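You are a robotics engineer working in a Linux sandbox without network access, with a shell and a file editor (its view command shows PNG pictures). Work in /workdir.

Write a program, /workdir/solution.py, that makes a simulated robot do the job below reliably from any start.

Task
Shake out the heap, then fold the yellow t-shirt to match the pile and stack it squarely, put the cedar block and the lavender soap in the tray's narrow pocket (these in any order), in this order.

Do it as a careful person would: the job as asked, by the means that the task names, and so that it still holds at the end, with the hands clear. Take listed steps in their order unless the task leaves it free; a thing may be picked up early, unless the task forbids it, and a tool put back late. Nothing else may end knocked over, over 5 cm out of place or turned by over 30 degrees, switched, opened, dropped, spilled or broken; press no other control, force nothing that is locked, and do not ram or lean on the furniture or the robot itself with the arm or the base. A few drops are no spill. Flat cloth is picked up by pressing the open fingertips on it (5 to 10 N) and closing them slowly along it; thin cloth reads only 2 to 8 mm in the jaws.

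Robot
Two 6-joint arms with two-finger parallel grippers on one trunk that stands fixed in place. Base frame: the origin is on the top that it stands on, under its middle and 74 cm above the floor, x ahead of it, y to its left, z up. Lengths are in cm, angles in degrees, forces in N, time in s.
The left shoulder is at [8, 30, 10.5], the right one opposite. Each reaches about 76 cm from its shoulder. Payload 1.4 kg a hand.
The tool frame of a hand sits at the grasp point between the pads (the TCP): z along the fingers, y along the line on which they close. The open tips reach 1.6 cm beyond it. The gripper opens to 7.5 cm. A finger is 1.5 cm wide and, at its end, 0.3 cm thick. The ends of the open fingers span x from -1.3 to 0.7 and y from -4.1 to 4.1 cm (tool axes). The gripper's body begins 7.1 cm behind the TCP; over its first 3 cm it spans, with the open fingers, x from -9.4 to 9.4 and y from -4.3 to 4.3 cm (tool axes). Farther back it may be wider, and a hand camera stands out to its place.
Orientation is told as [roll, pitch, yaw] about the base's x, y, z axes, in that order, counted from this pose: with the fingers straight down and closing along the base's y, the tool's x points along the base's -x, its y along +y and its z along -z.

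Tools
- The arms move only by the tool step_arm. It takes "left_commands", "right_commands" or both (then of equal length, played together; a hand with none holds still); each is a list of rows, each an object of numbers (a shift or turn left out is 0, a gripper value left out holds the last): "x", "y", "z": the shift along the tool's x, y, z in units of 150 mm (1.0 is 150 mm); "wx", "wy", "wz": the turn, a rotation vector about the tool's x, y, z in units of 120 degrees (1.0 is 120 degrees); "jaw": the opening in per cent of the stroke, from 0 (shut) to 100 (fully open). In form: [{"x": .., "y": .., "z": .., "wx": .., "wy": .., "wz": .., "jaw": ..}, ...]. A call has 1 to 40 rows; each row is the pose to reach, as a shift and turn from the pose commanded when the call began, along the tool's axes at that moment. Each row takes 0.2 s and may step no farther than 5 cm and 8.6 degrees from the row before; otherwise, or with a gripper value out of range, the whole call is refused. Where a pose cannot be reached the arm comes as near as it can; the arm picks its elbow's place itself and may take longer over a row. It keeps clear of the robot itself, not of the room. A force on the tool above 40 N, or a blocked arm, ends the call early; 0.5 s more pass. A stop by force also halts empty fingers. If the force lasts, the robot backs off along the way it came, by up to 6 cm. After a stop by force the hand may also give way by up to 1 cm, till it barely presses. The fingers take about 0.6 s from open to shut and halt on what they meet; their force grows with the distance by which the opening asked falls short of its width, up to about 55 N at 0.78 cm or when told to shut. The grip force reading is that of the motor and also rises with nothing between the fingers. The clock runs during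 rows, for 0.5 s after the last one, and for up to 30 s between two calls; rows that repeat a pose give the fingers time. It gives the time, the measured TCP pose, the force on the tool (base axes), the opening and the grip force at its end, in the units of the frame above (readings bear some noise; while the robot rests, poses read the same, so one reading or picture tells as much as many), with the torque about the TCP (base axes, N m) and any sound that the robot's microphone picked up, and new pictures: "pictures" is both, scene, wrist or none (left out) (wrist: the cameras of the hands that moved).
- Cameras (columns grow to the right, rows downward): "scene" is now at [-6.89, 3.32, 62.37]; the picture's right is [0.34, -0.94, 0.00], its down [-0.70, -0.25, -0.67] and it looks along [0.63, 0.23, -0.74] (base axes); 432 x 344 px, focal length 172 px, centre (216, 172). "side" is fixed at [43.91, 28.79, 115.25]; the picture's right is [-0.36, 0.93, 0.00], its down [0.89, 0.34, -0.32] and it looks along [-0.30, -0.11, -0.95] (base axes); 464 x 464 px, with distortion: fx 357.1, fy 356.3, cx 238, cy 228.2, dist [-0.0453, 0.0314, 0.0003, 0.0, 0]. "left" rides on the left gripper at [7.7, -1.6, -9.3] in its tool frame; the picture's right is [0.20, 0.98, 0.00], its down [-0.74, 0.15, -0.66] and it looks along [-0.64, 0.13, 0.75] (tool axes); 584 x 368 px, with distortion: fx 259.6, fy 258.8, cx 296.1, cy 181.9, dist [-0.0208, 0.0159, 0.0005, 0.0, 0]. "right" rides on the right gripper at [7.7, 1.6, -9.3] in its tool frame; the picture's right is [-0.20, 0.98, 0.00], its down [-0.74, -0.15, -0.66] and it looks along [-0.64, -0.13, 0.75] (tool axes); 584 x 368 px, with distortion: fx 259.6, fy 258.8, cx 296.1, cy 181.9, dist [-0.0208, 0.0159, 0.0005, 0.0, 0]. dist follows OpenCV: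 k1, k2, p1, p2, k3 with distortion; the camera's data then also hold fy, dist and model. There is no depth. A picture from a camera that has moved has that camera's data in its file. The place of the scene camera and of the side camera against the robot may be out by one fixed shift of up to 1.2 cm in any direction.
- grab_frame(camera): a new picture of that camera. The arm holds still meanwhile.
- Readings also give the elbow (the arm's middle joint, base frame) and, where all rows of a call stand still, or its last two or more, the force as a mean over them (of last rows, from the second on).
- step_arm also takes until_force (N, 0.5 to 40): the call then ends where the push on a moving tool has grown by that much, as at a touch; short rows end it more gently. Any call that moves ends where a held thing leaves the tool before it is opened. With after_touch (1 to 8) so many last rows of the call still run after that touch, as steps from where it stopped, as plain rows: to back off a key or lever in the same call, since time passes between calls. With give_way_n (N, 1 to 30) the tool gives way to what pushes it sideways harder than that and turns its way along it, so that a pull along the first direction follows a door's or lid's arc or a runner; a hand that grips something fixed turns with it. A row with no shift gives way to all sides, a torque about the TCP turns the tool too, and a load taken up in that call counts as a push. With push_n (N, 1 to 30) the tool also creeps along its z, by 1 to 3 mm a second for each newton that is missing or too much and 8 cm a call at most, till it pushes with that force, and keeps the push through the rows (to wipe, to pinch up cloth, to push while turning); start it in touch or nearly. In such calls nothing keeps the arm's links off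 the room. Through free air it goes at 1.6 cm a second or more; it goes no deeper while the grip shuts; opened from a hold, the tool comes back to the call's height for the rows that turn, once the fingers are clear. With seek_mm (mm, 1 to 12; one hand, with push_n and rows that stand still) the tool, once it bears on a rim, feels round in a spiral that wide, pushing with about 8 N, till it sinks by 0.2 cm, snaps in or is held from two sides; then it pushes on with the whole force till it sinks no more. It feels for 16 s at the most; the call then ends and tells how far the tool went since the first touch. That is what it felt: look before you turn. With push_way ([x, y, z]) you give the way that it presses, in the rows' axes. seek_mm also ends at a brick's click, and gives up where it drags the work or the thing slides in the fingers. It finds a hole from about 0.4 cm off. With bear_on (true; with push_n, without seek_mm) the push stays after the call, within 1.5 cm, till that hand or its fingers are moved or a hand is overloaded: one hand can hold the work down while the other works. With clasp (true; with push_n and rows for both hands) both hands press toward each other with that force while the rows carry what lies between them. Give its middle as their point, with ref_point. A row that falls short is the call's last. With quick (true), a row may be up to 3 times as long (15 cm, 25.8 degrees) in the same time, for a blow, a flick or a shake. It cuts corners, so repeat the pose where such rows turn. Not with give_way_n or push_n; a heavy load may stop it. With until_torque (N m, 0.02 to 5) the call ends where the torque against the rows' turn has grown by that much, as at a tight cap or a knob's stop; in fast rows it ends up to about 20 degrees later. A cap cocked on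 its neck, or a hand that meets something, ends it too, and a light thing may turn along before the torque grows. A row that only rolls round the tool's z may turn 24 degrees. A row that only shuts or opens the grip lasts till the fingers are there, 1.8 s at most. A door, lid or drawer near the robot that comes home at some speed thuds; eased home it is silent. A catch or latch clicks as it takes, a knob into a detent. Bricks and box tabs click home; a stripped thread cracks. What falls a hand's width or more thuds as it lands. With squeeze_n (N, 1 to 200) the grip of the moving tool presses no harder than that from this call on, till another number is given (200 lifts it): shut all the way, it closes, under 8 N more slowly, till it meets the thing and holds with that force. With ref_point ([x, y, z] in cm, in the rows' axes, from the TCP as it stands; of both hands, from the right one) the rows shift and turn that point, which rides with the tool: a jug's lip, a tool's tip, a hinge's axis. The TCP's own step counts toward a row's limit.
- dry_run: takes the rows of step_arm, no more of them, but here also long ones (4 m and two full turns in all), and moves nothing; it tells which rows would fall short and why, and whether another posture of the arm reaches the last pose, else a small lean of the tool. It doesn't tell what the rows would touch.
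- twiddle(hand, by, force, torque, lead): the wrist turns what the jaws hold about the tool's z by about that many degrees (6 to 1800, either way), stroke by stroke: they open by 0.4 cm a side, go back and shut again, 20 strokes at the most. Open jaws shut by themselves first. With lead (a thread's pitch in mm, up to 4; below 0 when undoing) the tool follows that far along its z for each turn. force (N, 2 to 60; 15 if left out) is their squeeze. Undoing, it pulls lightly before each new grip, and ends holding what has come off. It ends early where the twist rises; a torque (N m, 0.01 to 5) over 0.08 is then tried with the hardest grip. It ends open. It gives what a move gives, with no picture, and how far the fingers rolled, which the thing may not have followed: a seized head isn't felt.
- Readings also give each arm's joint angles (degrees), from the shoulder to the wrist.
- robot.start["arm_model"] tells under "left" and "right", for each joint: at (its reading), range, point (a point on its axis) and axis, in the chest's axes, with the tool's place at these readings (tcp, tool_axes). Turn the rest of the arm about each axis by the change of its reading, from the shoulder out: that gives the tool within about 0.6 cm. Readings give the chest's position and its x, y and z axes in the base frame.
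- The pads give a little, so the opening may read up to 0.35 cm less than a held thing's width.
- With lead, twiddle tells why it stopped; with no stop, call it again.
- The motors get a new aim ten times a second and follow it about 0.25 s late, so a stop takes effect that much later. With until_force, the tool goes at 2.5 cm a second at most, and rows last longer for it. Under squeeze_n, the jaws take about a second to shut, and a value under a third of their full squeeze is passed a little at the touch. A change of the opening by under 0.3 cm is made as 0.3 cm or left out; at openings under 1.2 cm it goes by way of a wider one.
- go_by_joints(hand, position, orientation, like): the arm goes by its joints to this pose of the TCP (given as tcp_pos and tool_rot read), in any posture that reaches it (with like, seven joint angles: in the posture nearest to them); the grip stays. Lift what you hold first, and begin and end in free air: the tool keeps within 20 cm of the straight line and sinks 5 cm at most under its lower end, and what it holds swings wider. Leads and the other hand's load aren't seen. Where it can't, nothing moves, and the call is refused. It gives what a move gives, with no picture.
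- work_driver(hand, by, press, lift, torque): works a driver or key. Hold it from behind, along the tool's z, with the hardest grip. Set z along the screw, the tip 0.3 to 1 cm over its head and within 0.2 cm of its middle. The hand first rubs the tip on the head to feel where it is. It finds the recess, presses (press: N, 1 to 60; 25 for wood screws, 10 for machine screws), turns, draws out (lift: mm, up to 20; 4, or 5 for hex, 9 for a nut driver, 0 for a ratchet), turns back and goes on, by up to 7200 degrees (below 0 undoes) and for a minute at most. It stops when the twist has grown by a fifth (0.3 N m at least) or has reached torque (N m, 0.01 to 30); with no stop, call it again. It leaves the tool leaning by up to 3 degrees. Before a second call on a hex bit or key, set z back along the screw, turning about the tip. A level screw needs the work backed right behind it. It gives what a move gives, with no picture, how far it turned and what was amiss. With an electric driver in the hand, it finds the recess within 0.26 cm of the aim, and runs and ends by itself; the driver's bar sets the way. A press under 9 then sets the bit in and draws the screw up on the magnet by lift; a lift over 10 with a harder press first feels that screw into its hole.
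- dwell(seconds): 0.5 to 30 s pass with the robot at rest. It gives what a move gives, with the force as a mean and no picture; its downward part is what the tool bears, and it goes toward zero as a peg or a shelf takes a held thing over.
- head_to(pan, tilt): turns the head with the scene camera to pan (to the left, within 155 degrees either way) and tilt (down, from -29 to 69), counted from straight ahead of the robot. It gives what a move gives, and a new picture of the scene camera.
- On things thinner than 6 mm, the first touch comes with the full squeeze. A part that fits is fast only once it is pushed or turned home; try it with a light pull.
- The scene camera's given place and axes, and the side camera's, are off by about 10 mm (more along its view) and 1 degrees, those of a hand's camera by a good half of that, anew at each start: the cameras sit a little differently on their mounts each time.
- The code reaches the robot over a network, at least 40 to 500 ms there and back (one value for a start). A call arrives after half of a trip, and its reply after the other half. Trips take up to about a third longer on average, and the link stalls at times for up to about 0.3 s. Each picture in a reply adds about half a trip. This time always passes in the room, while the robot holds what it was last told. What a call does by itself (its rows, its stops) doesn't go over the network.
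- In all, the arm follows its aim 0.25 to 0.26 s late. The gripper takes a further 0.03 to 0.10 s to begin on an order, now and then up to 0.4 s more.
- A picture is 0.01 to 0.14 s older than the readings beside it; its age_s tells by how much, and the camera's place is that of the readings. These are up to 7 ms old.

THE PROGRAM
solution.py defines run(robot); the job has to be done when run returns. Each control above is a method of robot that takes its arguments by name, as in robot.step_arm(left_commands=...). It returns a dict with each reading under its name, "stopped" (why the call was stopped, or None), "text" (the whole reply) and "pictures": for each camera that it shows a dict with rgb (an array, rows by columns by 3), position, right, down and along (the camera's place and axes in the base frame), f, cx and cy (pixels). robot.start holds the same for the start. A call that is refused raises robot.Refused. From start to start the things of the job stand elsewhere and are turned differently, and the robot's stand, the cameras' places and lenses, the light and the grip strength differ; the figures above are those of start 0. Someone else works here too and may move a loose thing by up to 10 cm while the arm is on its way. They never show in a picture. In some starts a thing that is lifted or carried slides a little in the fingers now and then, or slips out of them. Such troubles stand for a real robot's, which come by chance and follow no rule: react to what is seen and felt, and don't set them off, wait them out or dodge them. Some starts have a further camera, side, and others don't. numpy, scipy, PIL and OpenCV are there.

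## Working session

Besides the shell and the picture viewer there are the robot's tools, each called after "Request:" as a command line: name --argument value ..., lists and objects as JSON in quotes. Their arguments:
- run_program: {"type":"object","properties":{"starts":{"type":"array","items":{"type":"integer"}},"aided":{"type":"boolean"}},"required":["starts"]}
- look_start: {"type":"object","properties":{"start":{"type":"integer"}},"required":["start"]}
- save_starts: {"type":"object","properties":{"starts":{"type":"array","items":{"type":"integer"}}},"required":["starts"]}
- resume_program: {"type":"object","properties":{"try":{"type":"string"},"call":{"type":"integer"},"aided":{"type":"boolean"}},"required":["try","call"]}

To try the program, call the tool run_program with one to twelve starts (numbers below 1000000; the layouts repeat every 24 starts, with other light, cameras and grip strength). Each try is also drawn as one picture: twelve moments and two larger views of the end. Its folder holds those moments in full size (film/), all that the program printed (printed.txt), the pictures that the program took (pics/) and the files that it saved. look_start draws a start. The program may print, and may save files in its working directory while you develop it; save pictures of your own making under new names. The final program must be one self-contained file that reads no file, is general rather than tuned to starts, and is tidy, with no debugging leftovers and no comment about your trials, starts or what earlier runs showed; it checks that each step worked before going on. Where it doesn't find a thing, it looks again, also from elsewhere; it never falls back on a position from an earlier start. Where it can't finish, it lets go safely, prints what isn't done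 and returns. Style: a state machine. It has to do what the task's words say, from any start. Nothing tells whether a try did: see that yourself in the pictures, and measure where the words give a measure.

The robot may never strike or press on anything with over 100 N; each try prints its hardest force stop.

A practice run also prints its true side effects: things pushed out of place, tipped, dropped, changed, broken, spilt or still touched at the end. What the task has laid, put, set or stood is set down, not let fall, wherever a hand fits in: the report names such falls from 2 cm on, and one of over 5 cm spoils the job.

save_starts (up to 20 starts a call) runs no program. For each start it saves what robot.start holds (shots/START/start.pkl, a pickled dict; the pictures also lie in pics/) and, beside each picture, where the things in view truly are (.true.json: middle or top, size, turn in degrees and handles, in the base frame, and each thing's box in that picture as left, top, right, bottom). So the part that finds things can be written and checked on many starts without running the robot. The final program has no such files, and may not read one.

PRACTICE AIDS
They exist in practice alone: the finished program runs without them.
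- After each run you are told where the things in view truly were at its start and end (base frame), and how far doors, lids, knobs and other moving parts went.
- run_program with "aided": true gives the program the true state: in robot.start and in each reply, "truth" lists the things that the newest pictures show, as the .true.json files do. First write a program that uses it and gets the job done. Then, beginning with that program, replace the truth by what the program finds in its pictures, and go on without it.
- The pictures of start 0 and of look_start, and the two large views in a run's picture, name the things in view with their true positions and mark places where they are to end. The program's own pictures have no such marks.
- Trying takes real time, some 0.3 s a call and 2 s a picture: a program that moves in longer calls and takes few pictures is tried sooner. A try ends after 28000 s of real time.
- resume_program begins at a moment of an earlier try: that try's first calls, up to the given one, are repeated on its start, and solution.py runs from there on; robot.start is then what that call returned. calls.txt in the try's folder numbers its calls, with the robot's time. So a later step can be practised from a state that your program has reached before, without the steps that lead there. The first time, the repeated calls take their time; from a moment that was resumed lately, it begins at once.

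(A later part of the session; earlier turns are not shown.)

View /workdir/out/a.png

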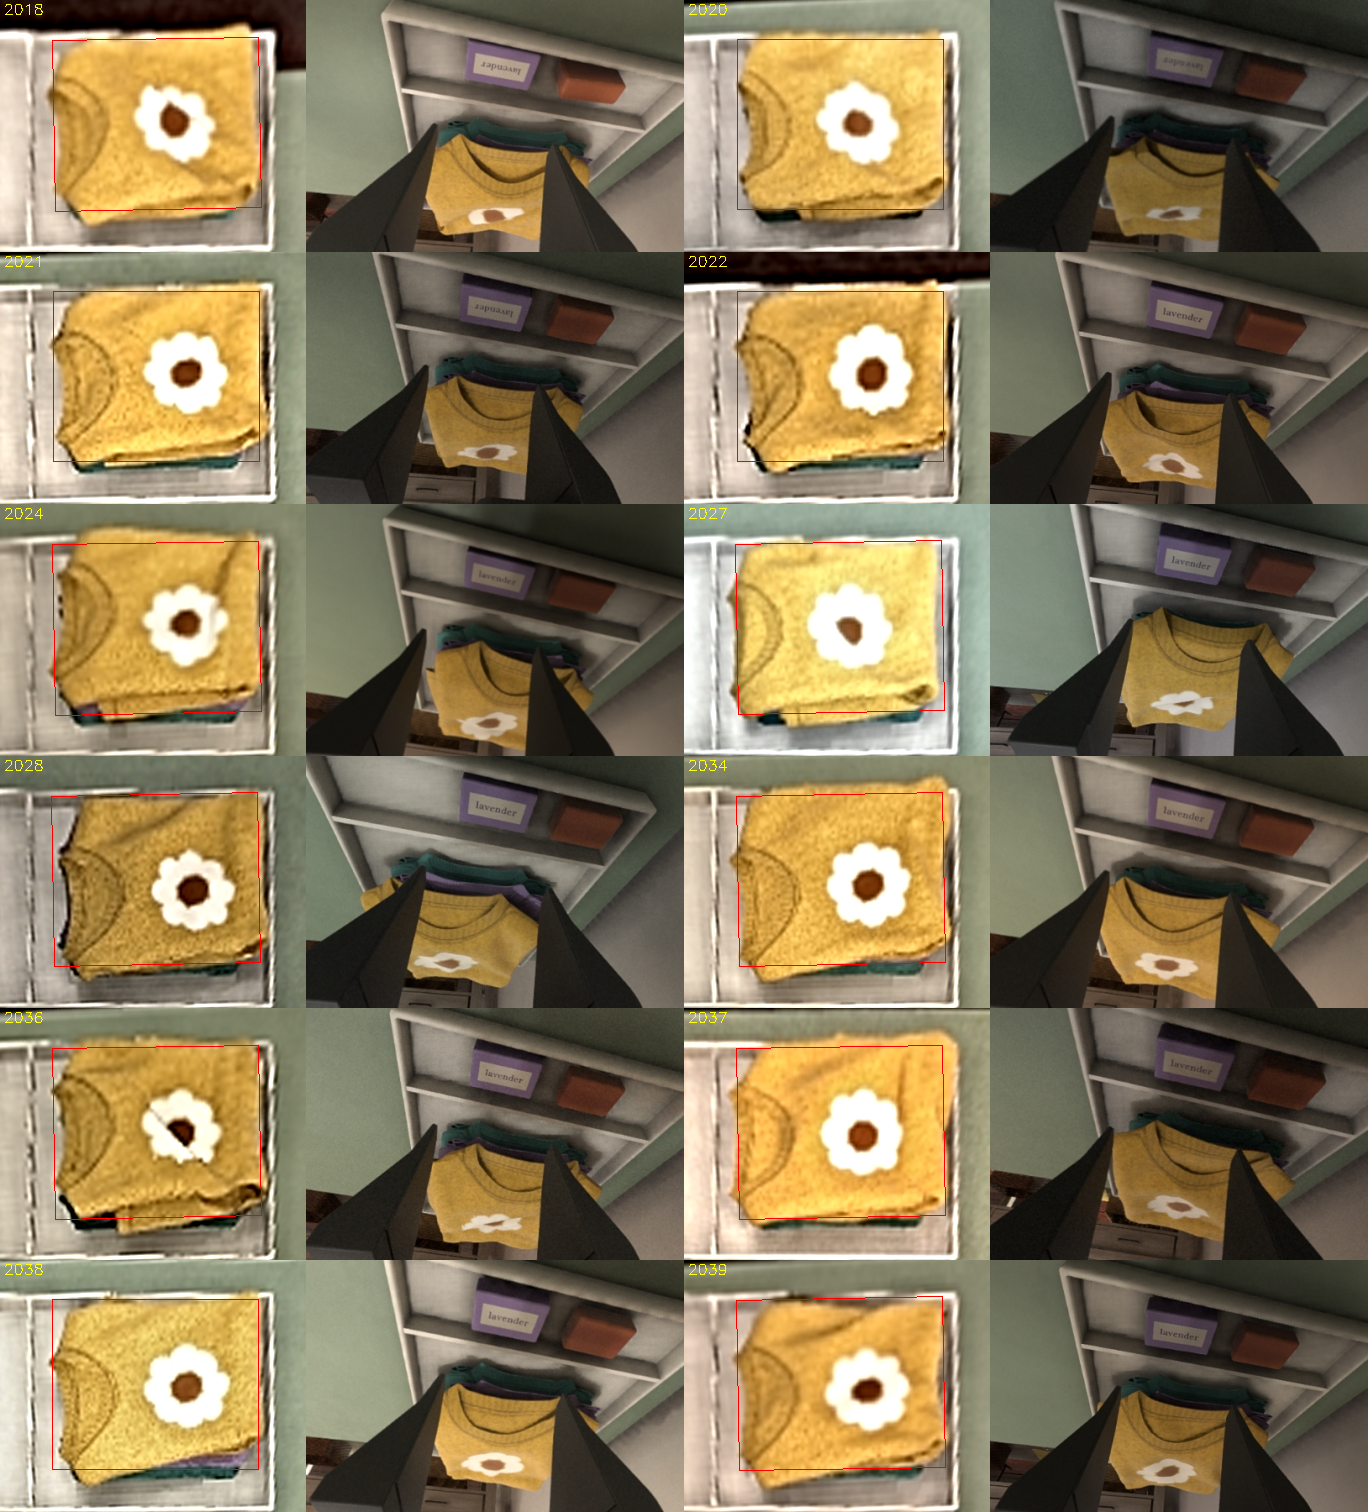

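```bash
cd /workdir; ls; ls dev | head -100; wc -l solution.py src/*; cmp solution.py dev/sol_053.py && echo same
```

```text
dev
out
pics
runs
shots
solution.py
src
start0
G.py
__pycache__
body.py
build.py
bulk.py
cam.py
d_move_051.py
e_job_015.py
e_job_019.py
e_job_024.py
e_job_028.py
e_job_031.py
e_job_032.py
e_job_035.py
e_job_038.py
e_job_040.py
e_job_044.py
e_job_048.py
e_job_051.py
e_job_052.py
ed.py
errs.sh
exp009.py
exp017.py
exp019.py
exp_hand.py
exp_views.py
final.py
final2.py
gapcheck.py
holes.pkl
kin.py
lg.sh
lib.py
limit.py
lint.py
mock.py
mock2.py
mot.py
orth.py
ov.py
pics.py
plans.py
probe_base.py
probe_near.py
probe_sol.py
rec.pkl
sheet.py
shut.sh
sights.pkl
sol_048.py
sol_050.py
sol_051.py
sol_052.py
sol_053.py
states.py
strip.py
stub_main.py
t_cal.py
t_cal2.py
t_cal3.py
t_cal4.py
t_cal5.py
t_cal6.py
t_cal7.py
t_cal8.py
t_cal9.py
t_chk.py
t_chk2.py
t_corner.py
t_fit.py
t_fold.py
t_fold2.py
t_gap.py
t_geo.py
t_grip.py
t_grip2.py
t_grip3.py
t_hand.py
t_heap.py
t_hold.py
t_lax.py
t_lax2.py
t_map.py
t_map2.py
t_map3.py
t_opt.py
t_opt2.py
t_opt3.py
t_opt4.py
t_opt5.py
t_pinch.py
t_pinch2.py
t_pk.py
t_probe.py
t_probe2.py
t_pull.py
t_reg.py
t_reg2.py
t_s1.py
  1362 solution.py
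    45 src/a_head.py
   219 src/b_see.py
    75 src/c_shape.py
   273 src/d_move.py
   770 src/e_job.py
  2744 total
same
```

```bash
cd /workdir; cat src/e_job*
```

```text
# ---------------------------------------------------------------- the job

WATCH, END_WATCH = (0, 56), (52, 46)                    # head pan and tilt for the work area and the table's left end
PANS = (0, 20, -20)                                     # further turns of the head, to look again from elsewhere
ASIDE = {hand: pose((24, 42 * SIDE[hand]), 15) for hand in HANDS}
PRESS = 0.7                                             # a TCP aim this low presses the tips on the table
GRASP = 1.9                                             # TCP height for the block and the soap
TRAY, RIM, FLOOR = vec(35.0, 25.5), 2.6, 0.4            # the tray's length and width, its rim's and floor's height
TRAY_LINES = (-17.2, -11.2, 17.2), (-12.45, 12.45)      # its rims and the divider, from its middle
POCKET = -14.2                                          # the narrow pocket, along the tray from its middle
PILE, PILE_TOP = vec(22.9, 18.9), 4.7
PACKET = vec(22.6, 18.1)                                # the folded shirt's length and width
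FLAPS = {"left": (4.15, 4.45), "right": (13.35, 14.15)}  # from each hand to the first fold, on a narrow and a deep table
SLEEVE = 9.0                                            # how far a sleeve reaches beyond the shirt's side
STRIP = vec(18, 16.0)                                   # the near hem corner's place for the last fold
TRAY_NEAR = vec(28, -5, -94)                            # the tray's place and yaw while the shirt is rolled over
HANDLE = 7.5                                            # where along the tray its rim is taken
HANDOVER = vec(28, 4)                                   # where both hands reach the table at ease
# Ways to take a small thing: the pitch, and how far the TCP stays back from its middle. The last are for an arm's foot.
LEANS = ((0, 0), (-15, 0), (15, 0), (30, 0)), ((-28, 0), (-38, 0.8), (-38, 2.0))

# Where the left hand looks at its own (1) or at the other arm's (-1) mounting plate; mirrored for the right.
PLATE_VIEWS = ((1, (17, 12, 13, 50, 0, 0)), (-1, (15, -4, 13, -55, -15, 0)), (-1, (15, -12, 13, -100, 0, 0)),
               (1, (15, 14, 15, -160, 0, 0)))

# Two hands only a folded shirt's width apart must splay to keep their wrists and cameras clear of each other.
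# Share of the way, height, then yaw, pitch and roll of the left and of the right hand.
HALF_FOLD = ((0.0, PRESS, (8, -20, 0), (15, 28, 0)),
             (0.0, 3, (8, -20, -10), (12, 28, 20)),
             (0.12, 9, (0, -10, -25), (5, 28, 15)),
             (0.48, 15, (0, -12, -30), (0, 26, 8)),
             (0.85, 10, (-12, 0, -30), (-3, 23, 8)),
             (1.0, 3.9, (-20, 8, -30), (-8, 11, 4)))
# The same for the folded shirt, held by its last fold: drawing it onto the pile, and rolling it over there.
TAKE_FOLD = ((12, -21, -12), (24, 27, -13))
FOLD_BITES, FOLD_GAPS = vec(0.6, 1.25), vec(3.7, 4.3)   # how far inside that fold each hand comes down, and how wide open
DRAW_UP = ((0.0, 6, (6, -22, -12), (16, 26, 2)),
           (0.2, 9.7, (3, -18, -20), (6, 28, 18)),
           (0.7, 9.7, (0, -12, -24), (0, 28, 28)),
           (1.0, 7.7, (0, -12, -26), (0, 28, 30)))
# Here a row begins with the way along and across the pile from its middle, the height over it, and a turn that makes
# up for the cloth that wraps round the left hand's slanting fingers.
ROLL_OVER = ((-14, -0.5, 3.8, 0, (3, -18, -18), (6, 28, 16)),
             (-25, -0.9, 8, 0, (0, -10, -24), (0, 30, 30)),
             (-26.5, -0.9, 12, 0, (0, 0, -28), (0, 30, 30)),
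             (-20, -0.7, 12.5, 1, (0, -8, -30), (0, 30, 20)),
             (-12, -0.5, 11.5, 2, (0, -10, -30), (0, 30, 15)),
             (0, -0.2, 8, 3, (-12, 0, -30), (-4, 23, 8)),
             (8.7, 0, 4.2, 4, (-21, 8, -30), (-10, 11, 4)))


def closing_yaw(direction, near):
    """The yaw closest to `near` at which the fingers close along this direction."""
    return near + wrapped(bearing(direction) + 90 - near, 180)


def mirrored(hand, left):
    """A pose for the left hand as the same for this hand."""
    return vec(*left) * (1, SIDE[hand], 1, SIDE[hand], 1, SIDE[hand])


def leaning(upright, towards, angle):
    """The pose with the fingers pointing that far towards a direction."""
    return upright + angle * vec(0, 0, 0, 0, heading(upright[3]) @ towards, heading(upright[3] + 90) @ towards)


def dipped(grip, outward):
    """The grip with its outer finger a little the lower, so that it gathers the cloth's undermost layer too."""
    return grip - (0, 0, 0, 0, 0, 6 * np.sign(heading(grip[3] + 90) @ outward))


def shifted(poses, x=0.0, y=0.0, z=0.0):
    return {hand: one + (x, y, z, 0, 0, 0) for hand, one in poses.items()}


def abreast(middle, z, direction, offsets, splay):
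    """Both hands' poses on a line of this direction, each so far along it from the middle."""
    return {hand: by_tips(hand, pose(middle + offset * heading(direction), z, direction + yaw, pitch, roll))
            for hand, offset, (yaw, pitch, roll) in zip(HANDS, offsets, splay)}


def left_end(points, out):
    """The middle of a folded shirt's left end, and the shirt's width there."""
    across, along = points @ out, points @ left_of(out)
    far, near = np.quantile(across[np.abs(along - along.max() + 5) < 3], (0.995, 0.005))
    reach = np.mean([along[np.abs(across - side) < 0.6].max() for side in (far - 2, near + 2)])
    return (far + near) / 2 * out + reach * left_of(out), far - near


def arc(starts, ends, rise=0.8):
    """The way on which held points turn over a fold line to these poses."""
    way = []
    for angle in np.linspace(0, np.pi, 7)[1:]:
        way.append({hand: starts[hand] + (ends[hand] - starts[hand]) * (1 - np.cos(angle)) / 2 for hand in ends})
        for hand, end in ends.items():
            radius = np.linalg.norm((end - starts[hand])[:2]) / 2
            way[-1][hand][2] = 2.2 + (end[2] - 2.2) * angle / np.pi + rise * radius * np.sin(angle)
    return way


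class Job:
    def __init__(self, robot):
        self.arms = Arms(robot)
        self.head, self.visits, self.misses, self.tries = None, Counter(), Counter(), 0
        self.tray, self.home, self.pile = None, None, vec(3.2, 0)
        self.done, self.given_up = set(), set()

    # ---- looking

    def look(self, head=WATCH):
        """The newest picture from the head, turned this way."""
        if head != self.head:
            self.arms.call("head_to", pan=head[0], tilt=head[1])
        elif "scene" not in self.arms.reading["pictures"]:
            self.arms.call("grab_frame", camera="scene")
        self.head = head
        return self.arms.reading["pictures"]["scene"]

    def view(self, z=0.5, pan=0):
        picture = Picture(self.look((WATCH[0] + pan, WATCH[1])), self.mount)
        return Plan(picture, (-4, max(self.front + 1.5, 50)), (self.right, 48), z, self.tint)

    def far_view(self, z, pan=0, hand="left"):
        """The table's far end on this hand's side, with the arm swung out of the way."""
        self.move(hand).travel({hand: mirrored(hand, (27, -10, 16, -30, 0, 0))}).wait(1).play()
        picture = Picture(self.look((SIDE[hand] * END_WATCH[0] + pan, END_WATCH[1])), self.mount)
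        return Plan(picture, (-12, self.front + 4), sorted(SIDE[hand] * vec(20, 84)), z, self.tint)

    def near_view(self, hand, middle, reach, z):
        """The newest picture from a hand's camera, round this place."""
        picture, window = self.arms.picture(hand), [(one - reach, one + reach) for one in middle]
        plan = Plan(picture, *window, z)
        plan.seen &= self.on_table(plan)
        return Plan(picture, *window, z, plan.greenest())

    def on_table(self, plan):
        robot = (np.hypot(plan.x, plan.y) < 6) | (plan.x < PLATE_X[1] + 0.6) & (np.abs(np.abs(plan.y) - 30) < 30.6 - PLATE_Y)
        return plan.seen & (plan.x < self.front - 0.3) & (plan.y > self.right + 0.3) & ~robot

    def shirt(self, z=0.5):
        """A view, and where the shirt shows in it. Glare pales its colour, and its colour bleeds over the dark floor."""
        for pan in PANS:
            plan = self.view(z, pan)
            glare = (plan.rgb[..., 1] > 240) & (plan.rgb[..., 2] < 225)
            yellow = (plan.likeness("shirt") > np.where(glare, 0.2, 0.5)) & ((plan.x < self.front + 1.5) | (z > 3))
            over_floor = plan.eye[0] + (plan.x - plan.eye[0]) * plan.eye[2] / (plan.eye[2] - z) > self.front
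            if yellow.any():
                yellow &= ~over_floor | (plan.light > np.median(plan.light[yellow]) - 0.55)
            parts = plan.blobs(plan.opened(yellow, 0.3), 40)
            if parts:
                return plan, ndimage.binary_fill_holes(parts[0])
        raise Trouble("the shirt is not in view")

    def cloth(self, z=0.5):
        plan, mask = self.shirt(z)
        return plan.points(mask)

    def find_tray(self):
        """Finds the tray about where it was left, or else by the pile in it. Gives the view."""
        view = self.far_view if self.tray is None or self.tray[1] > 35 else self.view
        for pan in PANS:
            plan = view(RIM, pan)
            guesses, yaw = ([], 0) if self.tray is None else ([self.tray[:2]], self.tray[2])
            for part in plan.blobs(plan.closed(plan.opened(plan.likeness("pile", 30) > 0.5, 0.8), 3), 150)[:1]:
                guesses.append(plan.points(part).mean(0) - 4.5 * heading(yaw))
            fits = [plan.frame(TRAY_LINES, guess, yaw, 5, 14) for guess in guesses]
            fit = max(fits, key=lambda fit: fit.contrast, default=None)
            print("tray", self.tray, fit)  #dbg
            if fit and fit.contrast >= 0.03:
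                self.tray = np.r_[fit.middle, fit.yaw]
                return plan
        raise Trouble("the tray is not in view")

    def find_pile(self, plan):
        """How far the pile's middle lies along and across the tray. Its collar's end is too ragged to count."""
        along, purple = heading(self.tray[2]), plan.likeness("pile", 30)
        pile = plan.box(purple, self.tray[:2] + 4.2 * along, self.tray[2], PILE - (2, 1), (3.4, 3.9), 2.5, 4, 1.5)
        return self.on_tray(pile.middle + (pile.size[0] / 2 - 11.1) * along)

    def packet(self, floor=0.0):
        """The points of the shirt once it is folded in half, and the direction across it."""
        points = self.cloth(floor + 1.5)
        x, y = points.mean(0)
        fold = side_line(points, vec(0, 1), -x + vec(-7, 7))[0]
        far, near = (side_line(points, vec(way, 0), way * y + vec(-7, 7))[0] for way in (1, -1))
        return points, unit(far - near - left_of(fold))

    def find(self, name):
        """The middle of the block or the soap, and the yaw of its length. In glaring light its colour is faint."""
        for hand in (None, "right", "left"):
            plan = self.far_view(1.0, hand=hand) if hand else self.view(1.0)
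            if hand:
                self.aside(self.move(hand))
            where = self.on_table(plan) & ~self.over_pile(np.dstack([plan.x, plan.y]), 2.5)
            for colour, misfit in ((0.5, 2.6), (0.27, 1.35)):
                found = small_things(plan, name, where, colour)
                if found and found[0][0] < misfit:
                    return found[0][1:]
        raise Trouble("the %s is not in view" % name)

    def pile_middle(self):
        return self.tray[:2] + self.pile[0] * heading(self.tray[2]) + self.pile[1] * heading(self.tray[2] + 90)

    def on_tray(self, points):
        """How far these points lie along and across the tray from its middle."""
        return (points - self.tray[:2]) @ np.array([heading(self.tray[2]), heading(self.tray[2] + 90)]).T

    def over_pile(self, points, margin):
        if self.tray is None:
            return np.zeros(points.shape[:-1], bool)
        return (np.abs(self.on_tray(points) - self.pile) < PILE / 2 + margin).all(-1)

    def in_pocket(self, place):
        return self.tray is not None and (np.abs(self.on_tray(place) - (POCKET, 0)) < (2, 11)).all()

    # ---- moving

    def move(self, *hands):
        return Motion(self.arms, hands or HANDS)

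    def aside(self, motion):
        """Ends the motion with its hands out of the head camera's way."""
        hands = list(motion.rows)
        if not motion.travel({hand: ASIDE[hand] for hand in hands}).wait(1).play("scene"):
            self.retreat(hands)
        for hand in self.arms.unsure & set(hands):
            self.arms.settle(hand)

    def retreat(self, hands):
        """From anywhere to the side: up together, then one hand after the other, the farther one first."""
        self.move(*hands).by(z=max(11 - min(self.arms.pose[hand][2] for hand in hands), 1)).play()
        for hand in sorted(hands, key=lambda hand: -self.arms.pose[hand][0]):
            x, y = self.arms.pose[hand][:2] * (1, SIDE[hand])
            if y < 25:
                self.move(hand).by(x=max(22 - x, 1) * (y < 15), y=SIDE[hand] * max(15 - y, 10 * (x > 24))).play()
            if not self.move(hand).travel({hand: ASIDE[hand]}).play():
                self.arms.pose[hand] = ASIDE[hand]
            self.arms.settle(hand)

    def recover(self, hands):
        """Lowers whatever these hands hold over the table, lets go of it and takes them out of the way."""
        aloft = [hand for hand in hands if self.arms.opening(hand) < 1
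                 and (self.arms.pose[hand][2] > 14 or self.arms.pose[hand][0] > self.front)]
        if aloft:
            motion = self.move(*aloft)
            inside = {hand: pose((min(x, 24), y), max(z, 12), yaw) for hand, (x, y, z, yaw, _, _) in motion.pose.items()}
            motion.to(inside).to({hand: pose(at, 8, at[3]) for hand, at in inside.items()}).play(slack=8)
        self.move(*hands).jaw([self.arms.opening(hand) + 2.5 for hand in hands]).wait(5).play(squeeze_n=200)
        self.retreat(hands)

    def first_reachable(self, hand, poses, spare=0.0):
        """The first of these poses that the hand, as wide open as it is, can come down to, even if it lay so much nearer."""
        for end in poses:
            low = np.array([end, end + (0, 0, 2.5, 0, 0, 0)])
            way = [np.r_[max(end[0], 26), end[1], 12, end[3:]], np.r_[end[:2], 11, end[3:]], end,
                   end + np.r_[unit(SHOULDER[hand][:2] - end[:2]), 0, 0, 0, 0], end - (spare, 0, 0, 0, 0, 0)]
            if joint_margin(hand, low[:, :3], plain_axes(low)).min() > 3 and self.arms.can_reach({hand: way}):
                return end
        raise Trouble("the %s hand finds no way to its place" % hand)

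    def grip_pose(self, hand, place, direction, near):
        """A pose to pinch the cloth's edge, with the fingers closing as nearly from this direction as can be."""
        self.move(hand).jaw(5).wait(4).play()
        pitches = (0, 10, 20, 30) if place[0] > 20 else (0, -12, 10, 20)
        changes = sorted(product((0, -20, 20, -40, 40, -60, 60), pitches), key=lambda c: abs(c[0]) + max(c[1], -3 * c[1]))
        return self.first_reachable(hand, [dipped(pose(place, PRESS, closing_yaw(direction, near) + turn, pitch), direction)
< truncated lines 269-492 >
... off the table, the flap comes out wider by itself."""
        starts, ends = dict(self.arms.pose), {}
        for hand, (x, y, _, yaw, _, _) in starts.items():
            flap = np.interp(self.front, (37, 47), FLAPS[hand])
            ends[hand] = leaning(pose((x + 2 * flap, y), 2.7, yaw), vec(-1, 0), 20)
        self.follow(arc(starts, ends))
        self.let_go()
        if self.cloth()[:, 0].min() < starts["left"][0] - 3:
            raise Trouble("the near side did not stay folded")
        return "draw_in"

    def drag(self, way, x):
        """Takes the near (-1) or far (1) folded edge by its ends and draws it square to this x."""
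        points = self.cloth()
        normal, edge = side_line(points, vec(way, 0), sorted(way * (points[:, 1].mean() + vec(-14, 14))))
        along, inset = way * left_of(normal), 2.0
        band = points[np.abs(points @ normal - edge + inset) < 0.6] @ along
        grips, ends = {}, {}
        for hand, end in zip(HANDS, (band.max() - 1.3, band.min() + 1.3)):
            grips[hand] = dipped(pose((edge - inset) * normal + end * along, PRESS, closing_yaw(along, 0)), SIDE[hand] * along)
            ends[hand] = pose((x - way * inset, STRIP[1] + end - band.max()), 2.6)
        print("drag", grips, ends)  #dbg
        self.pinch(grips)
        self.carry(self.move().by(z=2.2).to(ends, 15).wait(1))
        self.let_go()
        if abs(np.quantile(self.cloth()[:, 0], 0.5 + 0.49 * way) - x) > 3.5:
            raise Trouble("the shirt did not follow")

    def draw_in(self):
        self.drag(-1, np.clip(self.front - 36, 11.5, 17))
        return "fold_far"

    def draw_out(self):
        self.drag(1, min(STRIP[0] + PILE[1], self.front - 1.8))
        return "fold_half"

    def fold_far(self):
        """Folds the far side in by the hem's corner and the cuff; again, where either has stayed out.

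        The hem's end is made the narrower, to stay hidden later. A cuff that hangs off the table takes two goes.
        """
        plan, mask = self.shirt()
        points, ring = plan.points(mask), resampled(plan.outline(mask))
        normal, edge = side_line(points, vec(-1, 0), (-16, 14))
        out, along = -normal, -left_of(normal)
        line, again = PACKET[1] - edge, self.visits["fold_far"] - self.tries > 1
        hem_end = ring @ along > (ring @ along).max() - 16
        tips = (max(ring[hem_end], key=lambda p: p @ (out + along)),
                max(ring[~hem_end], key=lambda p: p @ (out - 0.4 * along * (not again))))
        hanging = tips[1][0] > self.front - 1 and tips[1] @ out - line < SLEEVE + 0.5
        grips, ends = {}, {}
        for hand, tip, more, depth in zip(HANDS, tips, (0.8, -0.5 - 1.2 * hanging), (5.0, 11.5)):
            print("far", hand, tip, tip @ out - line)  #dbg
            if tip @ out - line > (2 if again else 0.5):
                place = tip - 0.7 * out - SIDE[hand] * 1.3 * along * (hand == "left" or not again)
                place = place - max(0, place[0] - self.front + 2.2) * out
                beyond, yaw = place @ out - line, closing_yaw(out, -90 * SIDE[hand])
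                grips[hand] = dipped(pose(place, PRESS, yaw), out)
                inside = max(beyond + more, depth if again else 2.5)
                ends[hand] = leaning(pose(place - (beyond + inside) * out, 3.0, yaw), out, 20)
                if again:
                    break
        if not grips or self.visits["fold_far"] - self.tries > 4:
            return "draw_out"
        self.pinch(grips)
        self.follow(arc(grips, ends))
        self.let_go(*grips)
        return "fold_far"

    def fold_half(self):
        points = self.cloth(1.0)
        near, far = side_line(points, vec(-1, 0), (-14, 16))[0], side_line(points, vec(1, 0), (-16, 14))[0]
        out = unit(far - near)
        along = left_of(out)
        collar, hem = np.quantile(points @ along, (0.002, 0.998))
        sides = lambda low, high: np.quantile(points[(points @ along > low) & (points @ along < high)] @ out, (0.995, 0.005))
        drift = sides(collar + 5, collar + 12).mean() - sides(hem - 5, hem).mean() + 0.3
        line, ear = collar + PACKET[0] - 0.7, 2.6
        starts, ends = {}, {}
        far, near = sides(hem - 4, hem) + 0.3 * min(self.tries, 2) * vec(-1, 1)
        for hand, across in zip(HANDS, (np.clip(near + 16.5, far - 1.5, far - 1.1), np.clip(far - 15.3, near + 1.1, near + 1.5))):
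            reach = (points[np.abs(points @ out - across) < 0.6] @ along).max()
            starts[hand] = across * out + (reach - 0.9) * along
            ends[hand] = (across + drift) * out + (2 * line - reach + ear + 1.0) * along
        way = [{hand: by_tips(hand, pose(starts[hand] + share * (ends[hand] - starts[hand]), z, bearing(out) + yaw, pitch, roll))
                for hand, (yaw, pitch, roll) in zip(HANDS, angles)} for share, z, *angles in HALF_FOLD]
        print("half", collar, hem, drift, starts, ends)  #dbg
        self.pinch({"right": way[0]["right"]}, gap=3.6, height=6)
        self.carry(self.move("right").to(way[1]))
        self.pinch({"left": way[0]["left"]}, gap=3.6, height=6, first={"left": way[0]["left"] + (3, 12, 11, 0, 0, 0)})
        self.follow(way[1:], 20)
        self.release_flip()
        if np.ptp(self.cloth(1.5) @ along) > PACKET[0] + 8:
            raise Trouble("the hem did not stay folded over")
        return "fetch_tray"

    def release_flip(self):
        """Lets go at the end of a flip to the right, brushing the pinched edge flat."""
        self.move().jaw(2.5).wait(3).by(y=-2.3, speed=10).by(x=0.5, z=4, speed=12).play()
        z = self.arms.pose["left"][2] + 5
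        self.aside(self.move().to({"left": pose((38, 2), z + 2, -10, 0, -10), "right": pose((21, -23), z, 0, 10)}))

    def fetch_tray(self):
        """Brings the tray up to the folded shirt, since only one arm reaches its own place."""
        goal = vec(TRAY_NEAR[0], self.packet()[0][:, 1].max() + 6.3 + TRAY[0] / 2, -90)
        self.find_tray()
        self.slide_tray(self.tray_route(goal))
        self.aside(self.move("left"))
        return "draw_up"

    def draw_up(self):
        self.pile = self.find_pile(self.find_tray())
        print("mid", self.home, self.tray, self.pile)  #dbg
        start, direction, offsets = self.take_fold()
        along, turn = heading(self.tray[2]), self.tray[2] + 90 - direction
        end = self.pile_middle() + (self.pile_middle()[1] - 20.5) * along
        self.follow([abreast(start + share * (end - start), z, direction + share * turn, offsets, splay)
                     for share, z, *splay in DRAW_UP], 12)
        motion = self.move().jaw(3).wait(4).by(y=0.7, z=3, speed=10)
        motion.to({"left": motion.pose["left"] + (2, 4, 4, 0, 0, 0), "right": motion.pose["right"] + (0, -3, 4, 0, 0, 0)})
        self.aside(motion.to({"left": pose((38, 32), 17, 0, 0, -10), "right": pose((23, -8), 17, 0, 10)}))
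        if not self.over_pile(self.cloth(PILE_TOP).mean(0), -2):
            raise Trouble("the shirt did not come onto the pile")
        return "shift_tray"

    def shift_tray(self):
        self.find_tray()
        self.slide_tray([TRAY_NEAR])
        self.aside(self.move("left").by(x=7, z=2))
        return "stack"

    def stack(self):
        """Rolls the shirt over on the pile. Its loose end stays down all the while, so that nothing swings open."""
        self.find_tray()
        along, middle, direction = heading(self.tray[2]), self.pile_middle(), self.tray[2] + 90
        print("near", self.tray, middle)  #dbg
        offsets = self.take_fold(PILE_TOP)[2]
        self.follow([abreast(middle + ahead * along + across * left_of(along), PILE_TOP + z, direction + turn, offsets, splay)
                     for ahead, across, z, turn, *splay in ROLL_OVER])
        self.release_flip()
        return "check_stack"

    def check_stack(self):
        """Measures the stack. If the collar's end lies off to one side, draws it across by the other side's edge."""
        self.find_tray()
        points = self.on_tray(self.cloth(PILE_TOP + 0.9)) - self.pile
        sides = lambda at: np.quantile(points[np.abs(points[:, 0] - at) < 2, 1], (0.005, 0.995))
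        along, across = points.T  #dbg
        ends = lambda values: np.quantile(values, (0.003, 0.997)).round(1) if len(values) else None  #dbg
        print("square", ends(along), ends(across), [ends(across[np.abs(along - at) < 1.5]) for at in (-7, 0, 7)], [ends(along[np.abs(across - at) < 1]) for at in (-6, 0, 6)])  #dbg
        off = np.abs(np.quantile(points, (0.003, 0.997), axis=0) - np.outer((-0.5, 0.5), PILE)).max()
        skew = sides(-4.5).mean() + 0.2 if off < 6 else 0
        print("skew", skew)  #dbg
        if abs(skew) > 1.1 and self.visits["check_stack"] <= 2:
            along, out = heading(self.tray[2]), -np.sign(skew) * heading(self.tray[2] + 90)
            place = self.pile_middle() - 4.5 * along + (abs(sides(-4.5)[int(skew < 0)]) - 1.1) * out
            self.pinch({"left": dipped(pose(place, PILE_TOP + PRESS - 0.3, closing_yaw(out, -75)), out)}, 4.0, 6)
            self.carry(self.move("left").by(z=2).by(*abs(skew) * out, speed=5).wait(1))
            self.let_go("left")
            return "check_stack"
        print("The shirt's edges lie within %.1f cm of the pile's." % off)
        if off <= 2.5:
            self.done.add("shirt")
        return "return_tray"

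    def return_tray(self):
        if self.home is not None:
            self.find_tray()
            print("back", self.tray, self.home)  #dbg
            if (np.abs(self.tray - self.home) > (2.5, 2.5, 8)).any() and self.visits["return_tray"] <= 3:
                self.slide_tray(self.tray_route(self.home))
                return "return_tray"
            self.aside(self.move("left"))
        return "hand_over"

    def waiting(self):
        return [name for name in THINGS if name not in self.done | self.given_up]

    def hand_over(self):
        """Sets the next small thing down where the left hand gets at it."""
        if not self.waiting():
            return "finish"
        name = self.waiting()[0]
        place, _ = self.find(name)
        if self.in_pocket(place):
            self.done.add(name)
            return "hand_over"
        if np.linalg.norm(place - HANDOVER) < 12 or self.visits["hand_over"] > 16:
            return "stow"
        hand = "left" if place[1] > 0 else "right"
        angle = self.take(hand, name)
        self.put(hand, HANDOVER, [wrapped(90 - angle + 30 * SIDE[hand], 180) - 30 * SIDE[hand]])
        return "hand_over"

    def stow(self):
        name, lean = self.waiting()[0], 15
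        self.find_tray()
        self.aside(self.move("left"))
        angle = self.take("left", name, by_ends=True, leans=[[(lean, 0)]])
        onward, start, floor = heading(self.tray[2]), self.arms.pose["left"], self.arms.measured_pose("left")[2] + FLOOR
        pocket, yaw = self.tray[:2] + POCKET * onward, self.tray[2] + wrapped(90 - angle, 180)
        first = np.clip(54 - pocket[1], 3.8, 8.3)
        spot = pocket - 0.4 * onward + (first - 7.6 * bool(self.done & set(THINGS))) * left_of(onward)
        bends = np.array([(27, min(self.tray[1] - 18, 30)), (max(pocket[0], 16), 40), (max(spot[0], 10), min(spot[1], 48)),
                          (spot[0], min(spot[1], 52)), spot])
        lift = 9.4 if self.over_pile(np.linspace(bends[:-1], bends[1:], 9), 3.5).any() else 5.2
        way = [pose(bend, GRASP + lift, yaw + turn, lean) for bend, turn in zip(bends, (-35, -15, 0, 0, 0))]
        self.bring("left", [start + (0, 0, 2.8, 0, 0, 0), np.r_[way[0][:2], GRASP + 2.8, way[0][3:]]] + way)
        at = lambda shift, lift: pose(spot + shift * onward, GRASP + lift, yaw, lean)
        for shift in (0, 1.2, -1.2):
            self.bring("left", [at(shift, 4.5), at(shift, FLOOR - 0.1)], 8)
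            print("floor", self.arms.measured_pose("left")[2] - floor)  #dbg
            if self.arms.measured_pose("left")[2] < floor + 1.2:
                break
            self.bring("left", [at(shift, 5.2)], 8)
        else:
            self.bring("left", way[::-1])
            self.put("left", HANDOVER, [yaw])
            raise Trouble("the %s did not go into the pocket" % name)
        self.move("left").jaw(self.arms.opening("left") + 1.5).wait(4).by(z=4, speed=10).by(z=6).wait(1).play("wrist")
        plan = self.near_view("left", pocket, 18, 1.4)
        seen = small_things(plan, name, plan.seen & ~self.over_pile(np.dstack([plan.x, plan.y]), 1.5))
        print("laid", spot, seen[:2])  #dbg
        self.aside(self.move("left"))
        if not any(misfit < 3 and np.linalg.norm(place - spot) < 3.5 for misfit, place, _ in seen):
            raise Trouble("the %s does not show in the pocket" % name)
        self.done.add(name)
        return "hand_over"

    def finish(self):
        """Takes a last look at the tray, with the hands clear of it."""
        self.find_tray()

    # ---- after a step has failed

    def after(self, state, failures):
        """Makes the hands safe after this state has failed so many times, and gives the state to go on with."""
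        holding = [hand for hand in HANDS if self.holds(hand, 0.05)]
        if state in TWO_HANDED and len(holding) == 2 and failures % 3:
            return TWO_HANDED[state]
        if state in RIGHT_HANDED and "right" in holding and failures % 3:
            self.recover(["left"])
            return state
        self.recover(HANDS)
        if state in ("hand_over", "stow"):
            self.given_up.update(self.waiting()[:1] if failures >= 4 else ())
            return "hand_over"
        if failures >= 5:
            return INSTEAD.get(state, "return_tray")
        return "take_right_sleeve" if state in (*TWO_HANDED, *RIGHT_HANDED) else state


# States that begin with the shirt in the right hand or in both; with the latter, the state that can start over in that hold.
RIGHT_HANDED = ("take_left_sleeve", "take_hem")
TWO_HANDED = {"shake_out": "shake_out", "spread": "spread", "fold_near": "spread"}
# Where the job goes on when a state keeps failing. After any of the shirt's, the tray is put back.
INSTEAD = {"survey": None, "gauge_arms": "clear_area", "clear_area": "take_right_sleeve",
           "return_tray": "hand_over", "finish": None}


def run(robot):
    job, state, failures = Job(robot), "survey", Counter()
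    troubles = Trouble, robot.Refused, ValueError, IndexError      # the last two: a shape too odd to be measured
    while state:
        step = (state, *job.waiting()[:1])
        job.visits[state] += 1
        job.tries = failures[step]
        try:
            state = getattr(job, state)()
        except troubles as trouble:
            print("%s: %s" % (state, trouble))
            failures[step] += 1
            try:
                state = job.after(state, failures[step])
            except troubles:
                state = None
    for name in ("shirt", *THINGS):
        if name not in job.done:
            print("Not done: the %s is not in its place." % name)
```

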